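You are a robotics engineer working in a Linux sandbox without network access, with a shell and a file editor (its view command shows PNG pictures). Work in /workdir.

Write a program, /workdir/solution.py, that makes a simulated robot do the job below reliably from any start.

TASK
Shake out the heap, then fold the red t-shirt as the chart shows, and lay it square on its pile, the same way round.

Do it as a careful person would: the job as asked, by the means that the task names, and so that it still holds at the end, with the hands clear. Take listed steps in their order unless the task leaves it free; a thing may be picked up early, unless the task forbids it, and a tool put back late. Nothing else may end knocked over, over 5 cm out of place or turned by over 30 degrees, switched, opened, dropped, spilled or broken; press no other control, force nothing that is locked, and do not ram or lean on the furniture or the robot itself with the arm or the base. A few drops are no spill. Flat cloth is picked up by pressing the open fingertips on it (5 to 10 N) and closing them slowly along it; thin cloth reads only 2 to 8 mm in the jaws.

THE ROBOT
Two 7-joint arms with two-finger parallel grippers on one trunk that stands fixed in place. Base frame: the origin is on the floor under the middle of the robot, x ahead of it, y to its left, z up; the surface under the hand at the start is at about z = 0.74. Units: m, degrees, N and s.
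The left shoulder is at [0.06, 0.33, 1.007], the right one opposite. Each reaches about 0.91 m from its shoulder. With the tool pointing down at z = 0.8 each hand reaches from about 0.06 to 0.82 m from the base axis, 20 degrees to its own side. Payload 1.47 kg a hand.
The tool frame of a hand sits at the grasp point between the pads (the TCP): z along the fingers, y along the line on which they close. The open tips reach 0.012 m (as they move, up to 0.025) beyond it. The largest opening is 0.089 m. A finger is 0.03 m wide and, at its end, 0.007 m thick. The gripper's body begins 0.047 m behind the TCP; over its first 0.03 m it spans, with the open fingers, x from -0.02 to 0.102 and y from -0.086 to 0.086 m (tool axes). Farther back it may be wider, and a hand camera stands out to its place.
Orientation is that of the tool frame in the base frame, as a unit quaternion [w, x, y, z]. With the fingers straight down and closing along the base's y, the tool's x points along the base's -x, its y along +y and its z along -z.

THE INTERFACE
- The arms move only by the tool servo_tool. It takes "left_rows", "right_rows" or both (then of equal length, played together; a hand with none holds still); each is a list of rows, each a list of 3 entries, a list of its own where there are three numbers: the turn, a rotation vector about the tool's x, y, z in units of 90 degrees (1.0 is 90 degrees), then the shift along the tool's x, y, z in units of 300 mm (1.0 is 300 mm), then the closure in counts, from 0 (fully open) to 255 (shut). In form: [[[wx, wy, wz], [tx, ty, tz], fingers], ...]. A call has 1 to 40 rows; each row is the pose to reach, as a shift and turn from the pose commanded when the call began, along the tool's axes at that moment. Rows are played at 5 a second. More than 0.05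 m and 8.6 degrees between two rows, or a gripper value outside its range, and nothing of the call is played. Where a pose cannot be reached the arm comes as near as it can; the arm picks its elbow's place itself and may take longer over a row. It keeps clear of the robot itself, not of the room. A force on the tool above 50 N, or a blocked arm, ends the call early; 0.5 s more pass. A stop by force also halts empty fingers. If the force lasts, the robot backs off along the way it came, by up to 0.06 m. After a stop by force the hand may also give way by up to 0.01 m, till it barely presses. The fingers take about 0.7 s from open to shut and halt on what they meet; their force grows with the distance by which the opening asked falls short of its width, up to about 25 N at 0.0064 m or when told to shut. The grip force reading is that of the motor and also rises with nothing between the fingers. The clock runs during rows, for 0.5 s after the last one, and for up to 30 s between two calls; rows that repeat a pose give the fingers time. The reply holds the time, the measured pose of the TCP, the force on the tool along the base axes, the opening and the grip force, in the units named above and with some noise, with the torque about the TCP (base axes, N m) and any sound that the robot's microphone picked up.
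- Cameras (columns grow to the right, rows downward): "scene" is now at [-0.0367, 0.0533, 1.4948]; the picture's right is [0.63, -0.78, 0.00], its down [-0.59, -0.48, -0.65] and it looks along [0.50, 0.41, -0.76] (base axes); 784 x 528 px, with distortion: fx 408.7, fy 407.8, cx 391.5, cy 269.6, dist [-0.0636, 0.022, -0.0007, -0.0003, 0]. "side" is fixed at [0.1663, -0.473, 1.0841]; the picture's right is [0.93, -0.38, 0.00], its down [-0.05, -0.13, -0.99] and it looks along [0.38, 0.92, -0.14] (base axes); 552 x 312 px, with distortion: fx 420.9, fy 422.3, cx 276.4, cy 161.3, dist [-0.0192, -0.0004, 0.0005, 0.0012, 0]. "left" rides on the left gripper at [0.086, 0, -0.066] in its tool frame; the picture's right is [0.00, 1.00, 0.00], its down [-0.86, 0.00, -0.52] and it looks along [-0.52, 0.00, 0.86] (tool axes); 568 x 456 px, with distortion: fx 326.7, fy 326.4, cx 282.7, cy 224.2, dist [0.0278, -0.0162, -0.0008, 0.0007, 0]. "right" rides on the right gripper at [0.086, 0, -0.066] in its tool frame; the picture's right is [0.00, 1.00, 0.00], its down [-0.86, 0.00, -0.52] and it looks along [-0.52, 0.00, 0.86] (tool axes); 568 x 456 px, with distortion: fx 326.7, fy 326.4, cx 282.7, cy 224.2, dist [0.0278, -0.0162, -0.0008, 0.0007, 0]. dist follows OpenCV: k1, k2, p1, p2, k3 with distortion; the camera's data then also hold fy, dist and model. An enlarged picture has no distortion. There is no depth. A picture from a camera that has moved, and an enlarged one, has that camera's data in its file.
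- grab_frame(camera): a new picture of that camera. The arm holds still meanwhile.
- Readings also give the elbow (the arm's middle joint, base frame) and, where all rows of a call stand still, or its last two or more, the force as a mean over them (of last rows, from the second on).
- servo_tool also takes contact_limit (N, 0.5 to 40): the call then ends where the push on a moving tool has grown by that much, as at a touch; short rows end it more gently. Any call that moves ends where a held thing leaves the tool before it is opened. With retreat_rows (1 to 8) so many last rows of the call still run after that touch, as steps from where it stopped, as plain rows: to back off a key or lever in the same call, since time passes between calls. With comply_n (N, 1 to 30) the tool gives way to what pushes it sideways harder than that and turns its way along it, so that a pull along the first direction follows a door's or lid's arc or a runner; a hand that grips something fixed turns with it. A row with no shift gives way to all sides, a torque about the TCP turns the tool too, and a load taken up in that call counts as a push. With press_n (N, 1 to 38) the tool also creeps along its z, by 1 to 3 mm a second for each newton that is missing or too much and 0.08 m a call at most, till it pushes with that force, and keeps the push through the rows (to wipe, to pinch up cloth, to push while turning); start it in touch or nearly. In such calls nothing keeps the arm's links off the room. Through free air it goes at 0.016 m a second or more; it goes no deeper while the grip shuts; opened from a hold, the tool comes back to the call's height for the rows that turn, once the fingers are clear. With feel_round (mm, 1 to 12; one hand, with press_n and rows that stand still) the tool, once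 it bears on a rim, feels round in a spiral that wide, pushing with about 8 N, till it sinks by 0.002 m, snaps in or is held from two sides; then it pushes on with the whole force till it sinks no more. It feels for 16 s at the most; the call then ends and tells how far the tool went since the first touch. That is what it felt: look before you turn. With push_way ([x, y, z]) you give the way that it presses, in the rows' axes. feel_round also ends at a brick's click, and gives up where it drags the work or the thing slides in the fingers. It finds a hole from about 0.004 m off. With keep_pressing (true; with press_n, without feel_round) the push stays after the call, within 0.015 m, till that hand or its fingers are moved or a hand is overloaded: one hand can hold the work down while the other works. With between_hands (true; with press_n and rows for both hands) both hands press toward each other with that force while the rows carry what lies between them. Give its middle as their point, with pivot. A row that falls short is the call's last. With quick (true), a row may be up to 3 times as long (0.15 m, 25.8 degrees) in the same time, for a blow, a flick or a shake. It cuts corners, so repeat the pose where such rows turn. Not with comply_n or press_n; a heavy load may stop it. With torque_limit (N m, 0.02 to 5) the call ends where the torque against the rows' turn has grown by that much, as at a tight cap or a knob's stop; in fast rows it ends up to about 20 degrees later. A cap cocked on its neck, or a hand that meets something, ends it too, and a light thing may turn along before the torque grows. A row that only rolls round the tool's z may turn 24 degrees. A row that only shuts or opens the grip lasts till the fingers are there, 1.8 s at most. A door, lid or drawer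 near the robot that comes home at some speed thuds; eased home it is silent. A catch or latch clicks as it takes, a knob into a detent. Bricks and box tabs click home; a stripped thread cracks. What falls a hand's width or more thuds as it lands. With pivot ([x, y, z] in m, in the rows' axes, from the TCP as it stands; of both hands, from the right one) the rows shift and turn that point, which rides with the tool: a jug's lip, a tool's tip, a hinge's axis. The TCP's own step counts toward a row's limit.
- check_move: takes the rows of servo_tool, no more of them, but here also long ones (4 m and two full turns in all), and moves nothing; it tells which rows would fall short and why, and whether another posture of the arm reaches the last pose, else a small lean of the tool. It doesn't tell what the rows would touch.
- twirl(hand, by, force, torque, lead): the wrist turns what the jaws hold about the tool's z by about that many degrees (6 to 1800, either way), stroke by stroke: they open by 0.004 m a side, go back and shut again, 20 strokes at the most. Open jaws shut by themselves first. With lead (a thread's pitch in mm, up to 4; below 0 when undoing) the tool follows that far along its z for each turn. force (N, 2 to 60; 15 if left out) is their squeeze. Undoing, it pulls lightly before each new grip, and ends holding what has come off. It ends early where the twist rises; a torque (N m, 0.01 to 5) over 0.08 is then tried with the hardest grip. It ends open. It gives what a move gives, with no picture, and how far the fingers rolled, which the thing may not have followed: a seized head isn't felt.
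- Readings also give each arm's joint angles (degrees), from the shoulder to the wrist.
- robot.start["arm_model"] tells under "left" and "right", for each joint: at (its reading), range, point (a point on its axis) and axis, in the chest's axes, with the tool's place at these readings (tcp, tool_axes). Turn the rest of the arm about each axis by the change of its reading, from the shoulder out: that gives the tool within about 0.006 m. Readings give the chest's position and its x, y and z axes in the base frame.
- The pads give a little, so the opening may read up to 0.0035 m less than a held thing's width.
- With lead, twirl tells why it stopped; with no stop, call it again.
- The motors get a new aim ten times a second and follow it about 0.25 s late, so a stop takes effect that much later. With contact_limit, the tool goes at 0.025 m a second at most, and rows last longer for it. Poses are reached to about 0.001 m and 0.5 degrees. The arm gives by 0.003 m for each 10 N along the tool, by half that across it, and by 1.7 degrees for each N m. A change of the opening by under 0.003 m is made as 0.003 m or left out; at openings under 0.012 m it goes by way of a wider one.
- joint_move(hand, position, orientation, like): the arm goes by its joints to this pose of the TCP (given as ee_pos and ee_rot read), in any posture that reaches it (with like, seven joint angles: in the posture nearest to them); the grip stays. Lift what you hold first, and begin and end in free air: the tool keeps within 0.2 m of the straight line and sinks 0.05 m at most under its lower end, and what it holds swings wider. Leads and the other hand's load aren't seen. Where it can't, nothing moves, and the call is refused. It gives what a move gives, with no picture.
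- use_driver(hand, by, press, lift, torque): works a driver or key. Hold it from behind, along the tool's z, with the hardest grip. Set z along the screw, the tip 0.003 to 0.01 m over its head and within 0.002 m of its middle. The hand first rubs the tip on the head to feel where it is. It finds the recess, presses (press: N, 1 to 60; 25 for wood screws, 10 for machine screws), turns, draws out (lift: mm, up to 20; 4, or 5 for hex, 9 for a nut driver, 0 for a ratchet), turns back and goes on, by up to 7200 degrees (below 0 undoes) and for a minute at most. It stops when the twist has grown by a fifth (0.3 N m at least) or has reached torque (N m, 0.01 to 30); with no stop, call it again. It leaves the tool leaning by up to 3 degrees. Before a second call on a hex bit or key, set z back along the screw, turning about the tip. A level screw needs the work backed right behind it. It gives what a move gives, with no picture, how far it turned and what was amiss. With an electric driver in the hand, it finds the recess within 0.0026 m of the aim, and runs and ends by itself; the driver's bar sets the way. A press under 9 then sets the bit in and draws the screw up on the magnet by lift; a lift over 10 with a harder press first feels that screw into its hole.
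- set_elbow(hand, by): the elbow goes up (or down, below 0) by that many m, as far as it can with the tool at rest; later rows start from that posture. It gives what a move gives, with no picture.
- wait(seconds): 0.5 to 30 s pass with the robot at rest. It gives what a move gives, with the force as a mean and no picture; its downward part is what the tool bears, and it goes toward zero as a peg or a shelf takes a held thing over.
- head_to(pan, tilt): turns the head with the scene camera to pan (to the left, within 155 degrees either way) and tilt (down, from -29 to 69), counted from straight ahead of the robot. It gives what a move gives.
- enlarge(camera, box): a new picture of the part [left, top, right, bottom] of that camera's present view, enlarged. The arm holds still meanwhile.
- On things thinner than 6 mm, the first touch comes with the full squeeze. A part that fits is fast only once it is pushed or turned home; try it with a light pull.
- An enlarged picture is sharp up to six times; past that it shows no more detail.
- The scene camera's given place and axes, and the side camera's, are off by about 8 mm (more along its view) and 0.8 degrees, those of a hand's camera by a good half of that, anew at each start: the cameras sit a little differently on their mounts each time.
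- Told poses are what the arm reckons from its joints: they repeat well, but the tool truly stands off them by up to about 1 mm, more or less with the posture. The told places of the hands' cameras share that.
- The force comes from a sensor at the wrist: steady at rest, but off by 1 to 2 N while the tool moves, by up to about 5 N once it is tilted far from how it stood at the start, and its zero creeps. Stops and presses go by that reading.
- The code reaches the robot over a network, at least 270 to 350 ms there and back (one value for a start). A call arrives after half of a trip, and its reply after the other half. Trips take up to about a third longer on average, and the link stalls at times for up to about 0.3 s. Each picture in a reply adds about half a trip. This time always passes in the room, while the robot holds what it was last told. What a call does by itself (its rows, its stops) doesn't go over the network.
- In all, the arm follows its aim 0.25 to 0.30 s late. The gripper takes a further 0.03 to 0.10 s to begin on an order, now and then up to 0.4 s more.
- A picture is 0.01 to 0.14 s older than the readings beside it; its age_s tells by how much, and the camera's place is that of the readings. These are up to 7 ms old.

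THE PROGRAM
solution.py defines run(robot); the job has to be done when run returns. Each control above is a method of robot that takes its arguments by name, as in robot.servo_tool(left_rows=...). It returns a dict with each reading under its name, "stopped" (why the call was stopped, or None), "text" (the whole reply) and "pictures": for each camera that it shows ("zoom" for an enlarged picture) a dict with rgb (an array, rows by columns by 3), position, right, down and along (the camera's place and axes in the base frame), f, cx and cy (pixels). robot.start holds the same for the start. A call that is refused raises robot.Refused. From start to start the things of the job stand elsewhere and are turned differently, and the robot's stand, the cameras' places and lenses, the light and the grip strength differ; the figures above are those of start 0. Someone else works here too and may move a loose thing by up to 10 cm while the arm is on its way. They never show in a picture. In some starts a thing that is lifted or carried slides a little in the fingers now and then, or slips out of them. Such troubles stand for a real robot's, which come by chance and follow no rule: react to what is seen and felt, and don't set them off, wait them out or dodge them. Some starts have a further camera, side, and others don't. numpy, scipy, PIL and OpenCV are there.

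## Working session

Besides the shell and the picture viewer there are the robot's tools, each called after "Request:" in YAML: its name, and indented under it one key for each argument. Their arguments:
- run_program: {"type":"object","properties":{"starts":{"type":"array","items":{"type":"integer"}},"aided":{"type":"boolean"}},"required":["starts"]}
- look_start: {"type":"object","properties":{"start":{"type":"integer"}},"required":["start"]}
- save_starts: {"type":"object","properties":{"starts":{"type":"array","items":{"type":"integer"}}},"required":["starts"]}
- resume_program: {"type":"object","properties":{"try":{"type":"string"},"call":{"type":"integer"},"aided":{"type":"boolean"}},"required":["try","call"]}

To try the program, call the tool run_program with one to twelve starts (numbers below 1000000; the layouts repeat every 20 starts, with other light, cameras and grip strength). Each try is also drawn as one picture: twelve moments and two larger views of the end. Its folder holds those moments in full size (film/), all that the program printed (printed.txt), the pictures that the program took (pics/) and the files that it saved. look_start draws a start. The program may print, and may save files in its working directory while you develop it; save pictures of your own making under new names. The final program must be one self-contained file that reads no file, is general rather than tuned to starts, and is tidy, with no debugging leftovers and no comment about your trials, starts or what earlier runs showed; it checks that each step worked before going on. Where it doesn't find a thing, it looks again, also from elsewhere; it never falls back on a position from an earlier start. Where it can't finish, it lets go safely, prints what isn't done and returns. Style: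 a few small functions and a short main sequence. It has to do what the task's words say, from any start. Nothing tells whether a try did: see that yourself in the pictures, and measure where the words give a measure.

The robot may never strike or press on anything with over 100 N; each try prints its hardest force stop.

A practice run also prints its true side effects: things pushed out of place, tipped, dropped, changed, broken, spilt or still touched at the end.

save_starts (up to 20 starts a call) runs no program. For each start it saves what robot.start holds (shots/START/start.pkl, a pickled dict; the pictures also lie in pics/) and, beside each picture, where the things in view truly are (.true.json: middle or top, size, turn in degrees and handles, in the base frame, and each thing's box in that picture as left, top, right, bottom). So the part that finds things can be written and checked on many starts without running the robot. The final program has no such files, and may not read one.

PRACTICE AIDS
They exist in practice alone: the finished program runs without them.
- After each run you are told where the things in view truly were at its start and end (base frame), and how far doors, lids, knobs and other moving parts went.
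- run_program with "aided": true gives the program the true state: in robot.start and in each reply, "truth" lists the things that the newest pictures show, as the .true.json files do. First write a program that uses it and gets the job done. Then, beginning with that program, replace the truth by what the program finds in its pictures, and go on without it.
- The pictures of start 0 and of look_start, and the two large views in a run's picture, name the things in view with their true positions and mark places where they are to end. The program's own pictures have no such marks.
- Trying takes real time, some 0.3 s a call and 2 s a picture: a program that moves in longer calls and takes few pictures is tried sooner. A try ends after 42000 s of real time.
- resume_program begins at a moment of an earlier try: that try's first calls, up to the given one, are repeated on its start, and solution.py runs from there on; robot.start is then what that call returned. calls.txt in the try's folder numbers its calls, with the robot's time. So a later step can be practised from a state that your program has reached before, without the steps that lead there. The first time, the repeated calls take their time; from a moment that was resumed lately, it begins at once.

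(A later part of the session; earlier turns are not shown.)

```bash
cd /workdir && cat dev/p/c_job.py
```

```text
# ---------------------------------------------------------------- handling cloth

# A point on the cloth's edge, and the bearing from there into the cloth.
Spot = namedtuple('Spot', 'xy inward')
# The fingers' opening, how far in the inner one lands, the cloth's thickness there, and the lean toward the cloth.
Pinch = namedtuple('Pinch', 'gap depth thick tilt')
END_PINCH = Pinch(0.035, 0.036, 0.004, 0)
EDGE_PINCH = Pinch(0.03, 0.02, 0.002, 8)
STRIP_PINCH = Pinch(0.036, 0.024, 0.003, 10)
PACKET_PINCH = Pinch(0.045, 0.035, 0.006, 12)
# Paths (x, y, height) along which one hand draws the hanging shirt out on the table.
TRAIL = {'left': ((0.4, 0.66, 0.55), (0.4, 0.66, 0.46), (0.43, 0.5, 0.22), (0.46, 0.32, 0.03)),
         'right': ((0.42, 0.38, 0.5), (0.42, 0.44, 0.42), (0.44, 0.42, 0.25), (0.52, 0.3, 0.03))}
ASIDE = {'left': above('left', 0.3, 0.72, 0.35, GRIP_GAP[-1]), 'right': PARKED}


def heading_for(hand, spot, turn):
    """A wrist heading that closes the fingers across the edge, or level if the hand must lean to get there."""
    natural = radial(hand, spot.xy)
    crosswise = wrap(spot.inward + 90 - natural + turn / 2, 180) - turn / 2
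    lean = abs(lean_needed(hand, np.r_[spot.xy, TABLE]))
    limit = np.degrees(np.arcsin(0.06 / np.sin(np.radians(lean)))) if lean > 3.5 else 180
    return natural + np.clip(crosswise, -limit, limit)


class Hold:
    """Cloth pinched by one hand or both; line is the bearing from right hand to left, to_line the one it will get."""

    def __init__(self, arms, spots, pinch, to_line=None):
        self.arms, self.hands = arms, list(spots)
        self.width, self.line = self.span([spot.xy for spot in spots.values()])
        turn = 0.0 if to_line is None else wrap(to_line - self.line)
        self.heading = {hand: heading_for(hand, spot, turn) for hand, spot in spots.items()}
        self.splay = 13.0 * (0 < self.width < 0.22)
        self.take(spots, pinch)
        missed = {hand: spot for hand, spot in spots.items() if not arms.holds(hand)}
        if missed:
            log('MISSED', list(missed), pinch)  # DEV
            self.take(missed, pinch._replace(gap=pinch.gap + 0.01, depth=pinch.depth + 0.012))
        self.width = self.span([arms.at[hand].tip[:2] for hand in self.hands])[0]
        self.check()

    @staticmethod
    def span(points):
        return norm(points[0] - points[-1]), bearing(points[0] - points[-1])

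    def one(self, hand, xy, height, turn=0.0, lean=(0.0, 0.0), gap=0.0):
        lean = np.asarray(lean) - SIGN[hand] * self.splay * unit(self.line + turn)
        return pose(hand, xy, height, self.heading[hand] + turn, gap, bearing(lean), norm(lean))

    def both(self, middle, height, line):
        """A leg that brings the middle of the held edge there."""
        return {hand: self.one(hand, middle + SIGN[hand] * self.width / 2 * unit(line), height, wrap(line - self.line))
                for hand in self.hands}

    def middle(self):
        return np.mean([self.arms.at[hand].tip[:2] for hand in self.hands], 0)

    def take(self, spots, pinch):
        """Presses the open fingertips on the edge and slides the outer finger up to the inner one."""
        def over(height):
            return {hand: self.one(hand, spot.xy + (pinch.depth - pinch.gap / 2) * unit(spot.inward), pinch.thick + height, 0,
                                   pinch.tilt * unit(spot.inward), pinch.gap) for hand, spot in spots.items()}

        self.arms.move({**over(0.13), 'speed': 0.5}, over(0.04), {**over(0.014), 'rows': 2}, {'rows': 1})
        self.arms.resync(spots)
        pressed, shut = self.arms.feel_down(over(0.0)), {}
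        for hand, p in pressed.items():
            closing = p.rot.apply([0, 1, 0])
            shut[hand] = shifted(p, closing * (closing[:2] @ unit(spots[hand].inward)) * pinch.gap / 2, 0.0)
        self.arms.move(pressed, {**shut, 'rows': 3})

    def check(self):
        if not all(self.arms.holds(hand) for hand in self.hands):
            raise Setback('the cloth is not in the fingers')

    def carry(self, *legs, speed=0.22):
        self.arms.move(*legs, speed=speed)
        test_slip(self)  # DEV
        self.check()


def let_go(arms, hands=HANDS, gap=0.03, sweep=(0.0, 0.0)):
    """Opens the fingers, sweeps the held edge out flat, and rises."""
    def leg(by, back=0.0, **pace):
        now = {hand: arms.at[hand] for hand in hands}
        return {**{hand: shifted(p, by + p.rot.apply([0, 0, -back]) + [0, 0, gap / 2 * abs(p.rot.as_matrix()[2, 1])], gap)
                   for hand, p in now.items()}, **pace}

    up = max(0.03, TABLE + 0.1 - min(arms.at[hand].tip[2] for hand in hands))
    arms.move(leg(np.zeros(3), rows=2), {'rows': 1}, leg(np.r_[sweep, 0], speed=0.08), leg(np.r_[sweep, 0.01], 0.035), leg(np.r_[sweep, up], 0.035))


def trail_out(arms, hand):
    """Lifts the held cloth clear with one hand, shakes it and draws it out along the table."""
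    tip = arms.at[hand].tip
    high, low, *rest = [{hand: above(hand, *point)} for point in TRAIL[hand]]
    arms.move({hand: above(hand, *tip[:2], max(0.3, tip[2] - TABLE))}, high, *[{**low, 'speed': 0.7}, {**high, 'speed': 0.7}] * 3,
              {'rows': 2}, low, *rest, speed=0.3)
    let_go(arms, [hand], gap=0.05)


def put_down(arms):
    """Lets go safely; cloth that still hangs from a hand is first laid on the table."""
    for _ in range(2):
        try:
            arms.resync(HANDS)
            low = [hand for hand in HANDS if arms.at[hand].tip[2] < TABLE + 0.1]
            if low:
                let_go(arms, low, gap=0.05)
            carrier = next(filter(arms.holds, HANDS), None)
            if carrier:
                other = HANDS[carrier == 'left']
                arms.move({other: shifted(arms.at[other], 0, 0.06), 'rows': 2}, {'rows': 2}, {other: ASIDE[other]}, speed=0.35)
                trail_out(arms, carrier)
            return
        except (Setback, arms.robot.Refused):
            log('put_down failed')  # DEV
            continue


# ---------------------------------------------------------------- shaking out and spreading

SHAKING_PLACE = np.array([0.42, 0.4])
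# Where the right hand starts to lay down the shirt held by its ends, and which way.
CUFF_TRACK = Frame(np.array([0.25, 0.3]), -12.0)


def assign(spots):
    """Gives two spots to the hands: to the left one that which lies farther to the left and ahead."""
    return dict(zip(HANDS, sorted(spots, key=lambda spot: -spot.xy @ unit(65))))


def end_spots(mask, ends):
    return [Spot(end, bearing(PLAN[mask & (norm(PLAN - end) < 0.04)].mean(0) - end)) for end in ends]


def hem_spots(hem):
    frame = Frame(hem[0], bearing(hem[1] - hem[0]))
    return [Spot(frame.world((s, 0.002)), frame.angle + 90) for s in (0.02, norm(hem[1] - hem[0]) - 0.02)]


def within_reach(spots, pile):
    places = np.array([spot.xy for spot in spots.values()])
    reach = norm(places - [SHOULDER[hand][:2] for hand in spots])
    return ((len(places) == 1 or norm(places[0] - places[1]) > 0.13) and 0.22 < reach.min() and reach.max() < 0.84
            and 0.2 < places[:, 0].min() and places[:, 0].max() < 0.73 and sample(pile.clearance(), places).min() > 0.055)


def lift_and_shake(arms, spots, pinch, line, height, widest):
    """Lifts the cloth clear, draws it out between the hands and shakes it."""
    hold = Hold(arms, spots, pinch, line)
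    hold.carry(hold.both(hold.middle(), 0.12, hold.line),
               hold.both((hold.middle() + SHAKING_PLACE) / 2, 0.3, hold.line + wrap(line - hold.line) / 3),
               hold.both(SHAKING_PLACE, height, line), speed=0.33)
    hold.splay = 0.0
    while hold.width < widest:
        step = np.clip((widest - hold.width) / 2.5, 0.014, 0.07)
        hold.width = min(widest, hold.width + step)
        hold.carry(hold.both(SHAKING_PLACE, height, line))
        log('  pull', round(hold.width, 3), ((arms.force('right') - arms.force('left'))[:2] @ unit(line)).round(1))  # DEV
        if (arms.force('right') - arms.force('left'))[:2] @ unit(line) > 2.6:
            hold.width -= 0.8 * step
            break
    high, low = hold.both(SHAKING_PLACE, height, line), hold.both(SHAKING_PLACE + 0.02 * unit(line - 90), height - 0.08, line)
    hold.carry(high, *[low, high] * 3, {'rows': 2}, speed=0.7)
    return hold


def shake_by_ends(arms, eyes, spots):
    """Shakes the shirt by two ends and lays it away from the robot, so that the part that hung lowest lies open."""
    line = CUFF_TRACK.angle + 90
    hold = lift_and_shake(arms, spots, END_PINCH, line, 0.46, 0.45)
    path = ((0.0, 0.0, 0.36), (0.0, 0.0, 0.3), (0.17, 0.03, 0.14), (0.27, 0.07, 0.03))
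    hold.carry(*[hold.both(CUFF_TRACK.world((s, left + hold.width / 2)), height, line) for s, left, height in path], speed=0.3)
    let_go(arms, gap=0.05)


def turn_round(arms, eyes, cuffs):
    """Lays the cuffs down past each other, takes each with the other hand and shakes again: the other face comes up."""
    hold = Hold(arms, cuffs, END_PINCH)
    hold.carry(hold.both(hold.middle(), 0.12, hold.line),
               {'left': above('left', 0.54, 0.6, 0.42), 'right': above('right', 0.42, 0.28, 0.42)},
               {'left': above('left', 0.6, 0.53, 0.4), 'right': above('right', 0.34, 0.38, 0.3, lean=35)},
               {'left': above('left', 0.6, 0.48, 0.2), 'right': above('right', 0.32, 0.45, 0.012, lean=35)}, speed=0.3)
    let_go(arms, ['right'], gap=0.05)
    arms.move({'right': PARKED, 'speed': 0.5}, {'left': above('left', 0.6, 0.36, 0.1)}, {'left': above('left', 0.6, 0.28, 0.012)})
    let_go(arms, ['left'], gap=0.05)
    mask = eyes.shirt()
    edge = border(mask)
    spots = dict(zip(HANDS, end_spots(mask, [edge[np.argmin(norm(edge - beyond))] for beyond in ((0.27, 0.48), (0.63, 0.23))])))
    log('  turned', spots)  # DEV
    if not within_reach(spots, eyes.pile):
        raise Setback('the cuffs are out of reach')
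    shake_by_ends(arms, eyes, spots)


def folding_place(pile):
    """Where the spread shirt keeps clear of the pile and both hands reach its ends."""
    off_pile = pile.clearance()
    places = [Frame(np.array([0.235, y]), -16.0) for y in np.arange(0.45, 0.56, 0.005)]
    return next((place for place in places if sample(off_pile, place.world(along(OUTLINE))).min() > 0.05), places[-1])


def lay_by_hem(arms, eyes, spots):
    """Shakes the shirt by its hem, lets the collar touch down and lays it away from the robot."""
    place = folding_place(eyes.pile)
    hold = lift_and_shake(arms, spots, EDGE_PINCH, place.angle + 90, 0.52, 0.275)
    back = V['drag']
    high, *rest = [hold.both(place.world((s, 0)), height, place.angle + 90)
                   for s, height in ((-back, 0.46), (-back, 0.4), (0.2, 0.19), (0.35, 0.045), (HEM[0] - EDGE_PINCH.depth, 0.0065))]
    hold.carry(high, {'rows': 2}, *rest, speed=0.25)
    let_go(arms, sweep=0.035 * unit(place.angle))


def trail(arms, eyes, spots):
    """Shakes the shirt by one end and draws it out where both hands reach it."""
    Hold(arms, spots, END_PINCH)
    trail_out(arms, 'left')


def choose_step(eyes, mask, last, stuck):
    """The best step within reach toward a flat, face-down shirt, and the spots to hold for it."""
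    edge, options = border(mask), []
    hem = find_hem(edge) if last in (shake_by_ends, turn_round, lay_by_hem) else None
    if hem is not None:
        spots, cuffs = hem_spots(hem), assign(end_spots(mask, find_cuffs(edge, hem)))
        lands_face_down = (assign(spots)['left'] is spots[0]) == eyes.face_up(mask)
        options = [(lay_by_hem, assign(spots)), (shake_by_ends, cuffs)] if lands_face_down else [(turn_round, cuffs)]
    lowest = CUFF_TRACK.angle + 180 if last in (shake_by_ends, turn_round) else None
    options += [(shake_by_ends, assign(end_spots(mask, find_ends(edge, toward)))) for toward in (lowest, None)]
    outermost = edge[np.argsort(-norm(edge - edge.mean(0)))][::8]
    for step, spots in ([] if stuck else options) + [(trail, {'left': spot}) for spot in end_spots(mask, outermost)]:
        if within_reach(spots, eyes.pile):
            return step, spots
    raise Setback('the shirt is out of reach')


def flat_frame(mask, place, slack):
    """The shirt's frame if it lies spread out near the place, else None."""
    outline = along(OUTLINE)
    frame = fit_outline(mask, outline, place)
    lacking = -sample(depth(mask), frame.world(outline[np.abs(outline[:, 1]) <= HEM[1]])).min()
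    cover = mask[area_of(frame.world(OUTLINE))].mean()
    log('place', place, 'frame', frame, 'lack body', lacking.round(3), 'sleeves', -sample(depth(mask), frame.world(outline)).min().round(3), 'cover', cover.round(3))  # DEV
    return frame if lacking < slack and cover > 0.9 and norm(frame.origin - place.origin) < 0.05 else None


def spread(arms, eyes, tangled):
    """Shakes the shirt out till it lies flat and face down; gives its frame and mask."""
    last, stalls, lays = None, 2 * tangled, 0
    if type(arms.robot).__name__ == 'Mock' and not tangled: last = shake_by_ends  # DEV
    for _ in range(14):
        mask = eyes.shirt()
        if last is lay_by_hem and not eyes.face_up(mask):
            frame = flat_frame(mask, folding_place(eyes.pile), 0.02 + 0.005 * lays)
            if frame:
                return frame, mask
        if arms.state['time'] > V['limit']: raise Setback('dev time limit')  # DEV
        step, spots = choose_step(eyes, mask, last, stalls >= 2)
        log('STEP', step.__name__ + str(_), {hand: (spot.xy, round(spot.inward)) for hand, spot in spots.items()})  # DEV
        stalls = 0 if step is trail else stalls + (step is last is shake_by_ends) / 2
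        lays += step is lay_by_hem
        try:
            step(arms, eyes, spots)
            last = step
        except Setback as why:
            log('SETBACK', why)  # DEV
            last, stalls = None, stalls + 1
            put_down(arms)
    raise Setback('the shirt does not lie flat')


# ---------------------------------------------------------------- folding

def fold_over(hold, goal, rise, height, sweep, line):
    """Carries the held edge in an arc to the goal and lets go."""
    start = hold.middle()
    hold.carry(*[hold.both(start + (goal - start) * (1 - np.cos(t)) / 2, 0.003 + (height - 0.003) * t / np.pi + rise * np.sin(t),
                           hold.line + wrap(line - hold.line) * t / np.pi) for t in np.linspace(0, np.pi, 7)[1:]], speed=0.2)
    let_go(hold.arms, hold.hands, sweep=sweep)


def fold_in(arms, frame, edge, goal, height, sweep):
    """Pinches a point on the shirt's side and folds it over, so that it comes to lie at the goal (both in the frame's terms)."""
    side = np.sign(edge[1])
    hold = Hold(arms, {'left': Spot(frame.world(edge), frame.angle - 90 * side)}, EDGE_PINCH)
    goal = frame.world(goal + [0, side * EDGE_PINCH.depth])
    log('fold_in', edge, frame.own(goal))  # DEV
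    fold_over(hold, goal, 0.01 + norm(goal - hold.middle()) / 4, height, sweep * unit(frame.angle - 90 * side), hold.line)


def fold_corner(arms, frame, mask, side, line):
    """Folds the hem's corner in if it still lies beyond the line; tells whether it did."""
    own = frame.own(border(mask))
    edge = edge_from(mask, frame, (own[np.argmax(own @ [1, side]), 0] - 0.017, 0.0), 90 * side)
    if abs(edge[1]) < line + 0.018:
        return False
    hem = edge_from(mask, frame, (0.3, 0.0), 0)[0]
    fold_in(arms, frame, edge, np.array([hem - 0.017, side * (2 * line - HEM[1])]), 0.009, 0.02)
    return True


def widths(mask, frame):  # DEV
    own = frame.own(PLAN[mask])  # DEV
    for k in (1, -1): log('   widths', k, [round(1000 * float((own[np.abs(own[:, 0] - s) < 0.003, 1] * k).max(initial=0))) for s in np.arange(0.03, 0.43, 0.03)], 'ends', own[:, 0].min().round(3), own[:, 0].max().round(3))  # DEV


def fold_sides(arms, eyes, frame, mask):
    """Folds each side in with its sleeve; the second fold makes up the width."""
    outline, line = along(OUTLINE), V['line']
    for side in (1, -1):
        log('STEP side', side, frame, 'line', line)  # DEV
        kept = outline[outline[:, 1] * side < 0.06]
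        if V['corner_first'] and fold_corner(arms, frame, mask, side, line + 0.004):
            mask = eyes.shirt()
            frame = fit_outline(mask, kept, frame)
            widths(mask, frame)  # DEV
        cuff = edge_from(mask, frame, (V['cuff_at'], 0.0), 90 * side)
        fold_in(arms, frame, cuff, np.array([cuff[0] + V['shift'], 2 * side * line - cuff[1]]), 0.011 - 0.002 * side, 0.025)
        mask = eyes.shirt()
        frame = fit_outline(mask, kept, frame)
        line = np.median([abs(edge_from(mask, frame, (s, 0.0), 90 * side)[1]) for s in np.arange(0.08, 0.22, 0.02)])
        widths(mask, frame)  # DEV
        if fold_corner(arms, frame, mask, side, line):
            mask = eyes.shirt()
            frame = fit_outline(mask, kept, frame)
            widths(mask, frame)  # DEV
        outline[:, 1] = np.minimum(outline[:, 1], line)
        line = np.clip(V['width'] - line, 0.075, 0.1)
    return frame, mask


def check_folded(mask, angle, size):
    """The middle frame of the folded shirt, which has to have about that size with nothing sticking out."""
    frame, found = square_up(mask, angle)
    out = (np.abs(frame.own(PLAN[mask])) - found / 2).max(0)
    log('folded', frame, 'size', found, 'out', out, 'fill', (mask.sum() * CELL ** 2 / np.prod(found)).round(3))  # DEV
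    if np.abs(found - size).max() > 0.04 or out.max() > 0.04:
        raise Setback('the folds are not neat')
    return frame


def hold_far_edge(arms, mask, frame, pinch):
    """Pinches the folded shirt's far edge near both its corners."""
    own = frame.own(PLAN[mask])
    right, left = np.percentile(own[own[:, 0] > own[:, 0].max() - 0.07, 1], [1, 99])
    spots = [Spot(frame.world(edge_from(mask, frame, (0.0, out), 0)), frame.angle + 180) for out in (left - 0.022, right + 0.022)]
    log('spots', [frame.own(s.xy) for s in spots])  # DEV
    return Hold(arms, dict(zip(HANDS, spots)), pinch)


def fold_hem(arms, frame, mask):
    collar = frame.own(PLAN[mask])[:, 0].min()
    hold = hold_far_edge(arms, mask, frame, STRIP_PINCH)
    at, height, sweep = V['strip_drop']
    goal = frame.world((collar + at + STRIP_PINCH.depth, frame.own(hold.middle())[1]))
    hold.splay = 22.0
    fold_over(hold, goal, 0.14, height, -sweep * unit(frame.angle), 2 * frame.angle + 180 - hold.line)


def turn_onto_pile(arms, pile, frame, mask):
    """Lifts the packet by its fold, lets the collar touch down at the pile's far edge and lays it toward the robot."""
    collar = frame.own(PLAN[mask])[:, 0].min()
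    hold = hold_far_edge(arms, mask, frame, PACKET_PINCH)
    start, inward = hold.middle(), -unit(frame.angle)
    held = frame.own(start)
    hang, line = held[0] - collar, pile.frame.angle + 180 - hold.line + frame.angle
    track = Frame(pile.frame.world((V['ahead'] - held[0], held[1])), line - 90)
    log('packet held', held, 'hang', hang, 'track', track)  # DEV

    def leg(s, height):
        return hold.both(track.world((s, 0.0)), pile.height + height, line)

    hold.carry(hold.both(start + 0.015 * inward, 0.07, hold.line), hold.both(start + 0.08 * inward, 0.19, hold.line),
               hold.both(start + 0.1 * inward, 0.31, hold.line), leg(hang + 0.01, hang + 0.055), {'rows': 2})
    peek(arms, 'side')  # DEV
    hold.carry(leg(hang + 0.01, hang + 0.005), leg(0.58 * hang, 0.78 * hang), leg(0.2 * hang, 0.38 * hang), leg(0.0, 0.035), speed=0.16)
    arms.feel_down(leg(0.0, 0.03))
    peek(arms, 'side')  # DEV
    let_go(arms, gap=0.04, sweep=-V['sweep'] * unit(track.angle))


def check_pile(eyes):
    pile = eyes.pile
    image = eyes.plan(eyes.picture(eyes.viewpoint(pile.frame.origin, 0.55)), pile.height + 0.02)
    mask = max(pieces(cloth_and_print(image)[0]), key=lambda piece: np.sum(piece & (pile.clearance() < 0)))
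    frame, size = square_up(mask, pile.frame.angle)
    own, ball = pile.frame.own(PLAN[mask]), find_ball(image, mask)
    log('on pile', pile.frame.own(frame.origin), frame.angle - pile.frame.angle, size, 'extent', own.min(0), own.max(0), 'ball', ball is not None and pile.frame.own(ball))  # DEV


def run(robot):
    V.update(variant(layout(robot))); log(V)  # DEV
    arms = Arms(robot)
    eyes = Eyes(arms)
    arms.jump('right', PARKED)
    arms.jump('left', eyes.viewpoint(np.array([0.4, 0.2]), 0.62))
    robot.head_to(pan=20, tilt=48)  # DEV
    for attempt in range(2):
        try:
            if eyes.pile is None:
                eyes.find_pile()
            frame, mask = spread(arms, eyes, attempt > 0)
            peek(arms, 'side')  # DEV
            if attempt or V['slips'] and V['slips'][0] == 'stop': return  # DEV
            frame, mask = fold_sides(arms, eyes, frame, mask)
            peek(arms, 'side')  # DEV
            log('STEP hem fold')  # DEV
            fold_hem(arms, check_folded(mask, frame.angle, (HEM[0], FOLDED[1])), mask)
            log('STEP packet')  # DEV
            eyes.find_pile()
            mask = eyes.shirt((0.36, 0.42), 0.5, 0.012)
            peek(arms, 'side')  # DEV
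            log('STEP turn')  # DEV
            turn_onto_pile(arms, eyes.pile, check_folded(mask, frame.angle, FOLDED), mask)
            log('STEP end')  # DEV
            check_pile(eyes)
            for camera in ('scene', 'side'): peek(arms, camera)  # DEV
            return
        except Exception as why:
            print('Not done:', str(why)[:100])
            import traceback; log('SETBACK', traceback.format_exc())  # DEV
            put_down(arms)
```

```bash
cd /workdir && cat dev/p/z_dev.py dev/p/v.py dev/mk.sh dev/sm.sh dev/lg.sh; cat dev/st.py; cat dev/al.py; cat dev/near.py; ls dev runs
```

```text
import time as _time
LOG = open('log.txt', 'w'); T0 = _time.time()
np.set_printoptions(precision=3, suppress=True, linewidth=220)
STEP = ['', 0]
def log(*a):
    print(*a, file=LOG); LOG.flush()
    if str(a[0]).startswith('STEP'): STEP[:] = [' '.join(map(str, a[:2])), 0]
TRUTH = {}
def truth_of(r):
    t = next((t for t in r.get('truth', []) if t['name'] == 'red t-shirt'), None)
    if t: TRUTH.update(t); log('      truth', t['own_corners'], 'neck', t['neck'], 'open', t['lies_open'], 'top', t['top_z'], 'centre', t['centre'], 'corners', t.get('corners'))
    p = [(t['centre'], t['yaw']) for t in r.get('truth', []) if t['name'].startswith(('folded', 'shirt board'))]
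    if p and p != TRUTH.get('pile'): TRUTH['pile'] = p; log('      truth pile', p)
def note(arms, path, call, astray):
    s = arms.state
    log(f"  t{s['time']} r{_time.time()-T0:.0f} n{len(path)}", {k: v for k, v in call.items() if 'rows' not in k} or '', *[f"|{h[0]} {arms.measured(h).tip} e{norm(arms.measured(h).tip-arms.at[h].tip)*1000:.0f} F{s[h+'_ft_force']} o{s[h+'_opening']} q{[round(q) for q in s[h+'_joint angles']]}" for h in path[0]])
    if s['stopped']: log('    STOP', s['stopped'][:160])
    elif astray: log('    ASTRAY', s['text'][:700].replace('\n', ' / '))
LAYOUT = [[0.3899,0.455],[0.4393,0.4784],[0.3562,0.533],[0.3687,0.524],[0.3942,0.5019],[0.3609,0.5366],[0.4407,0.4849],[0.3447,0.5318],[0.437,0.4698],[0.3772,0.4017],[0.3888,0.5323],[0.366,0.525],[0.3856,0.5089],[0.3537,0.5339],[0.4116,0.4905],[0.349,0.4554],[0.4111,0.44],[0.3214,0.4474],[0.3551,0.3989],[0.3615,0.4357]]
def layout(robot): return int(np.argmin(np.linalg.norm(np.array(LAYOUT) - robot.start['left_ee_pos'][:2], axis=1)))
def peek(arms, camera):
    if camera in arms.robot.start['pictures']: truth_of(arms.robot.grab_frame(camera=camera))
def test_slip(hold):
    STEP[1] += 1
    if V['slips'] and V['slips'][0] != 'stop' and V['slips'][0][0] in STEP[0] and V['slips'][0][1] == STEP[1]:
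        arms = hold.arms; hands = V['slips'].pop(0)[2]; log('TEST SLIP', hands)
        arms.move({**{h: shifted(arms.at[h], 0, 0.05) for h in hands}, 'rows': 2}, {'rows': 3}, {**{h: shifted(arms.at[h], 0, 0.0) for h in hands}, 'rows': 2})
V = dict(limit=250, drag=0.01, line=0.082, width=0.18, cuff_at=0.118, shift=0.0, corner_first=0, strip_drop=(0.036, 0.018, 0.02), ahead=0.0, sweep=0.035, slips=[])
def variant(k):
    return {
     0: dict(),
     1: dict(corner_first=1, strip_drop=(0.036, 0.016, 0.0)),
     2: dict(shift=-0.008, drag=0.045),
     5: dict(cuff_at=0.105, strip_drop=(0.036, 0.016, 0.0), sweep=0.025),
     7: dict(corner_first=1, drag=0.045, cuff_at=0.13),
     9: dict(slips=[('shake_by_ends', 3, ['left']), 'stop']),
     11: dict(slips=[('lay_by_hem', 2, ['right']), 'stop']),
     14: dict(limit=320, slips=[('turn', 1, ['right'])]),
     3: dict(),
     4: dict(corner_first=1, drag=0.045, strip_drop=(0.036, 0.016, 0.0)),
     13: dict(shift=-0.008, strip_drop=(0.036, 0.022, 0.012)),
     6: dict(cuff_at=0.13, drag=0.045, sweep=0.025),
    }.get(k, {})
#!/bin/bash
cd /workdir/dev/p; cat a_motion.py b_sight.py c_job.py z_dev.py v.py > ${1:-/workdir/solution.py}
#!/bin/bash
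# summary of steps: sm.sh run [starts]
r=$1; shift; ds="$@"; [ -z "$ds" ] && ds=$(ls -d runs/${r}_start* | sed 's/.*start//' | sort -n)
for s in $ds; do f=runs/${r}_start$s/log.txt; echo "== $s: $(head -1 $f | tr -d "' " | cut -c1-230)"
awk '/^  t[0-9]/{t=$1} /^STEP/{printf "%s%s@%s ", $2, ($2=="side"?$3:""), t} /^place/{printf "[lay %s %s %s] ", $(NF-4), $(NF-2), $NF} /MISSED|TEST SLIP|put_down failed/{printf "<%s %s %s> ", $1,$2,$3} /^    STOP/{printf "<STOP> "} /^    ASTRAY/{printf "<ASTRAY> "} /^SETBACK/{printf "<SETBACK> "} /hem misfit/{printf "h%s ", $3} END{print t}' $f; done
#!/bin/bash
# brief log: lg.sh dir
grep -vE "^      truth|^  File|^    [ ~^a-z(]|^Traceback" $1/log.txt | sed -E "s/ \{'quick': True\}/ Q/; s/np.float64//g; s/array//g; s/, /,/g; s/  +/ /g" | cut -c1-${2:-210}
"""st.py run stepA,stepB cols width box [starts]: top views of the left pictures that follow the given STEP marks (index offsets with +n)."""
import sys,re; sys.path.insert(0,'/workdir/dev')
from tv import *
def steps(d):
    """[(step name, picture)] for each left picture, named by the last STEP before it."""
    pics=sorted(glob.glob(d+'/pics/*_left.png'))[1:]; out=[]; name='start'; n=0
    for l in open(d+'/log.txt'):
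        if l.startswith('STEP'): name=re.sub(r' (Frame|\{).*','',l[5:].strip()); n=0
        if l.startswith('PIC') and pics: out.append((f'{name}+{n}',pics.pop(0))); n+=1
    return out
if __name__=='__main__':
    run,names,cols,w,box=sys.argv[1:6]; box=(0.17,0.77,0.15,0.78) if box=='-' else eval(box)
    ds=[f'runs/{run}_start{s}' for s in sys.argv[6].split(',')] if len(sys.argv)>6 else sorted(glob.glob(f'runs/{run}_start*'),key=lambda d:int(d.split('start')[1]))
    ims=[];labs=[]
    for d in ds:
        S=dict(steps(d))
        for n in names.split(','):
            ims.append(tv(S[n],box[:4],*box[4:]) if n in S else np.zeros((int((box[1]-box[0])*1000),int((box[3]-box[2])*1000),3),np.uint8)); labs.append(d.split('start')[1]+' '+n)
    mont(ims,'/workdir/dev/m1.png',int(cols),int(w),labs)
"""al.py run starts cols width [first last]: all table pictures of these tries in order."""
import sys; sys.path.insert(0,'/workdir/dev')
from st import *
run,ss,cols,w=sys.argv[1:5]; a,b=(int(sys.argv[5]),int(sys.argv[6])) if len(sys.argv)>5 else (0,99)
ims=[];labs=[]; cols=int(cols)
for s in ss.split(','):
    S=[(n,f) for n,f in steps(f'runs/{run}_start{s}')[4:] if n not in('packet+0','packet+1','packet+2','end+0')][a:b]
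    for n,f in S: ims.append(tv(f,(0.17,0.77,0.15,0.85),0.006,0.002)); labs.append(s+' '+n.split(' {')[0].replace('shake_by_','').replace('lay_by_','').replace('+0',''))
    while len(ims)%cols: ims.append(ims[-1]*0); labs.append('')
mont(ims,'/workdir/dev/m1.png',cols,int(w),labs)
import sys; sys.path.insert(0,'/workdir/dev')
from kin import *
def segs(h,q):
    P,R,pts,axs=fk(h,q,True)
    d={'sh':(pts[0]-[0,0,0.0],pts[0]),'up':(pts[0],pts[2]),'fore':(pts[3],pts[4]),'w':(pts[4],pts[6]),'hand':(pts[6],P-0.05*R[:,2]),'body':(P-0.06*R[:,2]-0.07*R[:,1],P-0.06*R[:,2]+0.07*R[:,1]),'cam':(P-0.065*R[:,2],P-0.065*R[:,2]+0.095*R[:,0])}
    return {k:np.linspace(a,b,15) for k,(a,b) in d.items()}
def near(ql,qr,n=5):
    A,B=segs('left',ql),segs('right',qr)
    return sorted([(round(np.linalg.norm(A[a][:,None]-B[b],axis=2).min(),3),a,b) for a in A for b in B])[:n]
if __name__=='__main__':
  for n,ql,qr in (('FAIL',[-37,-2,-2,152,11,41,25],[82,60,-15,61,17,48,13]),('4',[-38,-4,0,156,14,39,25],[80,56,-14,69,19,44,10]),('8',[-47,-6,10,157,15,40,29],[79,56,-10,67,13,45,14]),('13',[-26,-4,-18,155,12,39,24],[83,60,-17,63,24,44,8]),('13b',[-20,-27,-30,150,-6,64,34],[87,48,-19,65,19,53,13]),('9',[-22,2,-17,148,10,42,20],[78,63,-8,59,7,32,18]),('F2',[-53,34,74,51,-36,113,-176],[101,48,-62,54,60,47,175]),('F3',[-53,36,77,51,-39,114,3],[68,37,9,56,-8,32,74])):
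    print(n,[(float(a),b,c) for a,b,c in near(ql,qr,8)]); 
    for h,q in (('left',ql),('right',qr)):
        P,R,pts,_=fk(h,q,True); print('    ',h,'tcp',P.round(2),'z',R[:,2].round(2),'x',R[:,0].round(2),'wrist',pts[4].round(2),'j7',pts[6].round(2),'elbow',pts[3].round(2))
dev:
al.py
cloth.py
e1.py
e2.py
e3.py
e4.py
en.py
heap0.npy
heap1.npy
heap200.npy
heap201.npy
jit.py
kin.py
ld.py
lg.sh
lib.py
m1.png
m2.png
mk.sh
mock.py
mock0.py
mont.py
mv.py
near.py
old
ov.py
p
pin.py
sm.sh
st.py
t.py
t_face.py
t_step.py
tv.py
vis.py

runs:
002_start0
003_start0
004_start0
004_start1
004_start10
004_start11
004_start2
004_start3
004_start4
004_start5
004_start6
004_start7
004_start8
004_start9
005_start0
005_start1
005_start10
005_start11
005_start2
005_start3
005_start4
005_start5
005_start6
005_start7
005_start8
005_start9
006_start0
007_start0
008_start0
008_start1
008_start11
008_start14
008_start2
008_start3
008_start4
008_start5
008_start6
008_start7
008_start8
008_start9
009_start0
009_start1
009_start11
009_start14
009_start2
009_start3
009_start4
009_start5
009_start6
009_start7
009_start8
009_start9
010_start0
010_start1
010_start11
010_start13
010_start14
010_start2
010_start3
010_start4
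010_start5
010_start7
010_start8
010_start9
011_start0
011_start1
011_start11
011_start13
011_start14
011_start2
011_start3
011_start4
011_start5
011_start7
011_start8
011_start9
012_start20
012_start21
012_start22
012_start23
012_start24
012_start25
012_start26
012_start27
012_start29
012_start31
012_start33
012_start34
```

```bash
cd /workdir && cp -r dev/p dev/old/p4b; dev/sm.sh 012; cat dev/tv.py dev/t_face.py dev/kin.py dev/en.py
```

```text
== 20: {limit:250,drag:0.01,line:0.082,width:0.18,cuff_at:0.118,shift:0.0,corner_first:0,strip_drop:(0.036,0.018,0.02),ahead:0.0,sweep:0.035,slips:[]}
shake_by_ends0@t19.7 h0.46 lay_by_hem1@t55.2 [lay 0.005 0.045 0.969] side1@t86.8 side-1@t105.2 hem@t140.3 packet@t157.9 turn@t169.8 end@t205.3 t207.8
== 21: {limit:250,drag:0.01,line:0.082,width:0.18,cuff_at:0.118,shift:0.0,corner_first:0,strip_drop:(0.036,0.018,0.02),ahead:0.0,sweep:0.035,slips:[]}
shake_by_ends0@t19.1 h0.49 turn_round1@t52.5 h0.48 lay_by_hem2@t107.7 h0.64 turn_round3@t136.0 h0.64 lay_by_hem4@t196.3 [lay 0.006 0.021 0.978] side1@t225.2 side-1@t243.5 hem@t276.9 packet@t294.2 turn@t305.4 end@t331.3 t333.7
== 22: {limit:250,drag:0.01,line:0.082,width:0.18,cuff_at:0.118,shift:0.0,corner_first:0,strip_drop:(0.036,0.018,0.02),ahead:0.0,sweep:0.035,slips:[]}
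shake_by_ends0@t19.6 h0.43 lay_by_hem1@t51.1 [lay 0.004 0.021 0.987] side1@t82.1 side-1@t100.1 hem@t133.8 packet@t151.7 turn@t164.5 end@t193.8 t196.3
== 23: {limit:250,drag:0.01,line:0.082,width:0.18,cuff_at:0.118,shift:-0.008,corner_first:0,strip_drop:(0.036,0.022,0.012),ahead:0.0,sweep:0.035,slips:[]}
shake_by_ends0@t19.9 h0.59 turn_round1@t51.4 h0.44 turn_round2@t106.3 h0.53 turn_round3@t166.9 h0.49 lay_by_hem4@t223.8 [lay 0.003 0.02 0.991] side1@t254.7 side-1@t273.3 hem@t309.0 packet@t327.3 turn@t340.4 end@t370.1 t372.6
== 24: {limit:250,drag:0.01,line:0.082,width:0.18,cuff_at:0.118,shift:0.0,corner_first:0,strip_drop:(0.036,0.018,0.02),ahead:0.0,sweep:0.035,slips:[]}
shake_by_ends0@t19.0 h0.53 turn_round1@t56.5 h0.51 turn_round2@t115.0 h0.58 turn_round3@t174.6 h0.56 turn_round4@t232.2 <SETBACK> <SETBACK> t290.4
== 25: {limit:250,drag:0.01,line:0.082,width:0.18,cuff_at:0.118,shift:0.0,corner_first:0,strip_drop:(0.036,0.018,0.02),ahead:0.0,sweep:0.035,slips:[]}
shake_by_ends0@t19.1 h0.41 turn_round1@t51.0 h0.48 lay_by_hem2@t109.2 h0.32 turn_round3@t139.4 h0.57 lay_by_hem4@t194.1 <STOP> <SETBACK> shake_by_ends5@t201.2 <ASTRAY> <SETBACK> trail6@t208.5 shake_by_ends7@t229.3 <SETBACK> <SETBACK> t263.1
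== 26: {limit:250,drag:0.045,line:0.082,width:0.18,cuff_at:0.13,shift:0.0,corner_first:1,strip_drop:(0.036,0.018,0.02),ahead:0.0,sweep:0.035,slips:[]}
shake_by_ends0@t19.8 h0.56 turn_round1@t52.7 h0.49 turn_round2@t109.1 h0.54 turn_round3@t165.3 h0.5 lay_by_hem4@t225.3 [lay 0.002 0.017 0.995] side1@t255.9 side-1@t293.7 hem@t327.3 packet@t345.5 turn@t357.4 end@t390.9 t393.2
== 27: {limit:250,drag:0.01,line:0.082,width:0.18,cuff_at:0.118,shift:0.0,corner_first:0,strip_drop:(0.036,0.018,0.02),ahead:0.0,sweep:0.035,slips:[]}
shake_by_ends0@t19.6 h0.48 lay_by_hem1@t55.3 [lay 0.005 0.037 0.969] side1@t86.9 side-1@t106.7 hem@t139.4 <STOP> <SETBACK> <STOP> <put_down failed > <STOP> <put_down failed > trail0@t163.3 shake_by_ends1@t184.1 h1.3 shake_by_ends2@t212.1 h1.3 shake_by_ends3@t242.4 <STOP> <SETBACK> <SETBACK> t250.7
== 29: {limit:250,drag:0.01,line:0.082,width:0.18,cuff_at:0.118,shift:0.0,corner_first:0,strip_drop:(0.036,0.018,0.02),ahead:0.0,sweep:0.035,slips:[]}
shake_by_ends0@t20.1 h0.4 lay_by_hem1@t54.3 [lay 0.01 0.02 0.975] side1@t86.1 side-1@t104.6 hem@t139.3 packet@t157.3 turn@t169.7 end@t202.4 t205.2
== 31: {limit:250,drag:0.01,line:0.082,width:0.18,cuff_at:0.118,shift:0.0,corner_first:0,strip_drop:(0.036,0.018,0.02),ahead:0.0,sweep:0.035,slips:[]}
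shake_by_ends0@t19.3 h0.38 lay_by_hem1@t52.1 [lay 0.017 0.056 0.932] side1@t83.4 side-1@t100.8 hem@t135.2 <STOP> <SETBACK> trail0@t159.5 shake_by_ends1@t181.0 h1.3 shake_by_ends2@t207.8 h1.3 shake_by_ends3@t238.7 <SETBACK> t267.9
== 33: {limit:320,drag:0.01,line:0.082,width:0.18,cuff_at:0.118,shift:0.0,corner_first:0,strip_drop:(0.036,0.018,0.02),ahead:0.0,sweep:0.035,slips:[(turn,1,[right])]}
shake_by_ends0@t19.4 h0.6 turn_round1@t49.8 <TEST SLIP ['right']> h0.51 lay_by_hem2@t109.6 [lay 0.014 0.025 0.966] side1@t140.3 side-1@t159.8 hem@t176.6 <STOP> <SETBACK> <STOP> <put_down failed > <STOP> <put_down failed > trail0@t201.8 shake_by_ends1@t221.5 h1.25 lay_by_hem2@t246.9 [lay 0.049 0.087 0.801] h0.46 lay_by_hem3@t282.6 [lay 0.048 0.089 0.808] h0.43 lay_by_hem4@t313.4 [lay 0.051 0.095 0.795] <SETBACK> t343.6
== 34: {limit:250,drag:0.045,line:0.082,width:0.18,cuff_at:0.118,shift:0.0,corner_first:1,strip_drop:(0.036,0.016,0.0),ahead:0.0,sweep:0.035,slips:[]}
shake_by_ends0@t18.6 h0.48 lay_by_hem1@t51.5 [lay 0.004 0.035 0.96] side1@t81.8 side-1@t114.1 hem@t151.1 packet@t168.3 turn@t180.4 end@t210.4 t212.8
"""Top views: tv.py cols width box pics..."""
import sys; sys.path.insert(0,'/workdir/dev')
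from ld import *
def tv(f,box=(0.17,0.77,0.15,0.78),z=0.006,res=0.001):
    G=np.dstack(np.meshgrid(np.arange(box[1],box[0],-res),np.arange(box[3],box[2],-res),indexing='ij')); im=rectify(load(f),np.dstack([G,np.full(G.shape[:2],TABLE+z)]))[:,:,::-1].copy()
    m=np.percentile(im,97); im=np.clip(255*(im/m)**0.8*0.92,0,255).astype(np.uint8)
    for x in np.arange(-0.2,1.1,0.1):
        for y in np.arange(-0.2,1.1,0.1): cv2.circle(im,(int((box[3]-y)/res),int((box[1]-x)/res)),2,(255,80,0),-1)
    return im
if __name__=='__main__':
    fs=sys.argv[4:]; box=(0.17,0.77,0.15,0.78) if sys.argv[3]=='-' else eval(sys.argv[3])
    mont([tv(f,box[:4],*box[4:]) for f in fs],'/workdir/dev/m1.png',int(sys.argv[1]),int(sys.argv[2]),[f.replace('runs/','').replace('/pics','').replace('_left.png','').replace('start','s') for f in fs])
import sys; sys.path.insert(0,'/workdir/dev')
from st import *
import ld
ims=[];labs=[]
class A: pass
for d in sorted(glob.glob('runs/01[01]_start*'),key=lambda d:(d[:8],int(d.split('start')[1]))):
    txt=open(d+'/log.txt').read(); m=re.search(r'^pile.*?array\(\[(.*?)\]\).*?float64\((.*?)\)',txt,re.M); pf=Frame(np.array(eval(m[1])),float(m[2]))
    off=-depth(area_of(rectangle(pf,np.array([0.25,0.22]))))
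    for n,f in steps(d)[3:]:
        if n.startswith(('side','smoothed','hem fold','end+','turn')): continue
        if d[5:8]=='010' and not n.startswith(('ends','laid')): continue
        im=top(load(f),0.005); ps=[p for p in pieces(cloth_and_print(im)[0]&(off>0.012)) if (off[p]>0.08).any()]
        if not ps: continue
        mask=max(ps,key=lambda p:off[p].sum()); e=Eyes(None); e.image=im; up=e.face_up(mask); edge=border(mask); hem=find_hem(edge)
        v=im.copy(); px=lambda p:tuple(np.int32((p-PLAN[0,0])[::-1]/CELL))
        if hem is not None:
            cv2.line(v,px(hem[0]),px(hem[1]),(0,255,0),2)
            for c in find_cuffs(edge,hem): cv2.circle(v,px(c),5,(0,255,255),2)
        else:
            for c in find_ends(edge,168 if n.startswith('ends') else None): cv2.circle(v,px(c),5,(0,0,255),2)
        ims.append(show(v[20:330,160:490])); labs.append(d[6:8]+' '+d.split('start')[1]+' '+n[:5]+(' UP' if up else ''))
print(len(ims))
mont(ims[:66],'dev/m1.png',11,180,labs[:66]); mont(ims[66:],'dev/m2.png',11,180,labs[66:])
import numpy as np, pickle
from scipy.spatial.transform import Rotation as Rot
from scipy.optimize import least_squares
S=pickle.load(open('/workdir/shots/0/start.pkl','rb')); AM=S['arm_model']; CH=np.array([0,0,1.007])
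def rod(a,t):
    K=np.array([[0,-a[2],a[1]],[a[2],0,-a[0]],[-a[1],a[0],0]]); return np.eye(3)+np.sin(t)*K+(1-np.cos(t))*K@K
def fk(h,q,full=False):
    m=AM[h]; R=np.eye(3); t=np.zeros(3); pts=[];axs=[]
    for i in range(7):
        a=np.array(m['axis'][i]); a/=np.linalg.norm(a); p=np.array(m['point'][i])
        pts.append(R@p+t+CH); axs.append(R@a)
        Ri=rod(a,np.radians(q[i]-m['at'][i])); t=R@(p-Ri@p)+t; R=R@Ri
    P=R@np.array(m['tcp'])+t+CH; RR=R@np.array(m['tool_axes']).T
    return (P,RR,np.array(pts),np.array(axs)) if full else (P,RR)
def ik(h,p,R,q0=None,it=80):
    m=AM[h]; q=np.array(m['at'] if q0 is None else q0,float); rg=np.array(m['range'])
    for _ in range(it):
        P,RR,pts,axs=fk(h,q,True)
        e=np.r_[p-P,0.3*Rot.from_matrix(R@RR.T).as_rotvec()]
        if np.linalg.norm(e)<2e-4: break
        J=np.r_[np.cross(axs,P-pts).T,0.3*axs.T]
        Jp=J.T@np.linalg.inv(J@J.T+1e-3*np.eye(6)); dq=Jp@e+(np.eye(7)-Jp@J)@(-0.1*np.radians(q)*np.array([0,0,1,0,1,0,0]))*(_<it/2); dq*=min(1,0.3/np.abs(dq).max())
        q=np.clip(q+np.degrees(dq),rg[:,0],rg[:,1])
    return q,np.linalg.norm(e)
"""en.py run [starts]: packet on the table, on the pile (in the pile's true frame) and from the side."""
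import sys; sys.path.insert(0,'/workdir/dev')
from st import *
def framed(f,fr,z,half=(0.16,0.14),res=0.0008):
    G=np.dstack(np.meshgrid(np.arange(half[0],-half[0],-res),np.arange(half[1],-half[1],-res),indexing='ij')); W=fr.world(G)
    im=rectify(load(f[0]),np.dstack([W,np.full(W.shape[:2],TABLE+z)]),f[1])[:,:,::-1].copy(); im=np.clip(255*(im/np.percentile(im,97))**0.75*0.95,0,255).astype(np.uint8)
    px=lambda a,b:(int((half[1]-b)/res),int((half[0]-a)/res)); cv2.rectangle(im,px(0.11,0.09),px(-0.11,-0.09),(0,255,0),1); return im
def fl(s): return [float(x) for x in re.findall(r'-?\d+\.?\d*(?:e-?\d+)?',s.replace('float64',''))]
if __name__=='__main__':
  run=sys.argv[1]; ds=[f'runs/{run}_start{s}' for s in sys.argv[2].split(',')] if len(sys.argv)>2 else sorted(glob.glob(f'runs/{run}_start*'),key=lambda d:int(d.split('start')[1]))
  ims=[];labs=[]
  for d in ds:
    S=steps(d); txt=open(d+'/log.txt').read(); s=d.split('start')[1]
    if 'STEP end' not in txt: continue
    p=fl(re.findall(r'^pile.*',txt,re.M)[-1]); pk=fl(re.findall(r'^folded.*',txt,re.M)[-1]); k=max(i for i,(n,f) in enumerate(S) if n=='end+0')
    ims+=[framed((S[k-1][1],p[6:8]),Frame(np.array(pk[:2]),pk[2]),0.012),framed((S[k][1],p[6:8]),Frame(np.array(p[:2]),p[2]),p[5]+0.018)]
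    side=sorted(glob.glob(d+'/pics/*_side.png')); z=ims[-1]*0
    if len(side)>1:
        P=load(side[-1]); c=project(P,np.r_[p[:2],0.8]).astype(int); im=P['rgb'][:,:,::-1]; cut=cv2.getRectSubPix(np.ascontiguousarray(im),(220,125),tuple(map(float,c))); z[:199]=cv2.resize(cut,(350,199),interpolation=cv2.INTER_CUBIC)
    P=load(sorted(glob.glob(d+'/pics/*_scene.png'))[-1]); c=project(P,np.r_[p[:2],0.8]); cut=cv2.getRectSubPix(np.ascontiguousarray(P['rgb'][:,:,::-1]),(190,109),tuple(map(float,c))); z[199:]=cv2.resize(cut,(350,z.shape[0]-199),interpolation=cv2.INTER_CUBIC)
    ims.append(z); labs+=[s,s,s]
    t=re.findall(r'truth \[\[.*top (\S+) centre (\[.*?\]) corners (.*)',txt)[-1]; tp=eval(re.findall(r'truth pile (.*)',txt)[-1]); c,yaw=max((q for q in tp),key=lambda q:q[0][2]); F=Frame(np.array(c[:2]),yaw+90)
    print(s,'top',t[0],'centre',(F.own(np.array(eval(t[1])[:2]))*1000).round(),'corners',(F.own(np.array(eval(t[2]))[:,:2])*1000).round().astype(int).tolist(),'packet',pk[3:],'pile err',(F.own(np.array(p[:2]))*1000).round(),round(p[2]-F.angle,1))
  mont(ims,'/workdir/dev/m1.png',6,320,labs)
```

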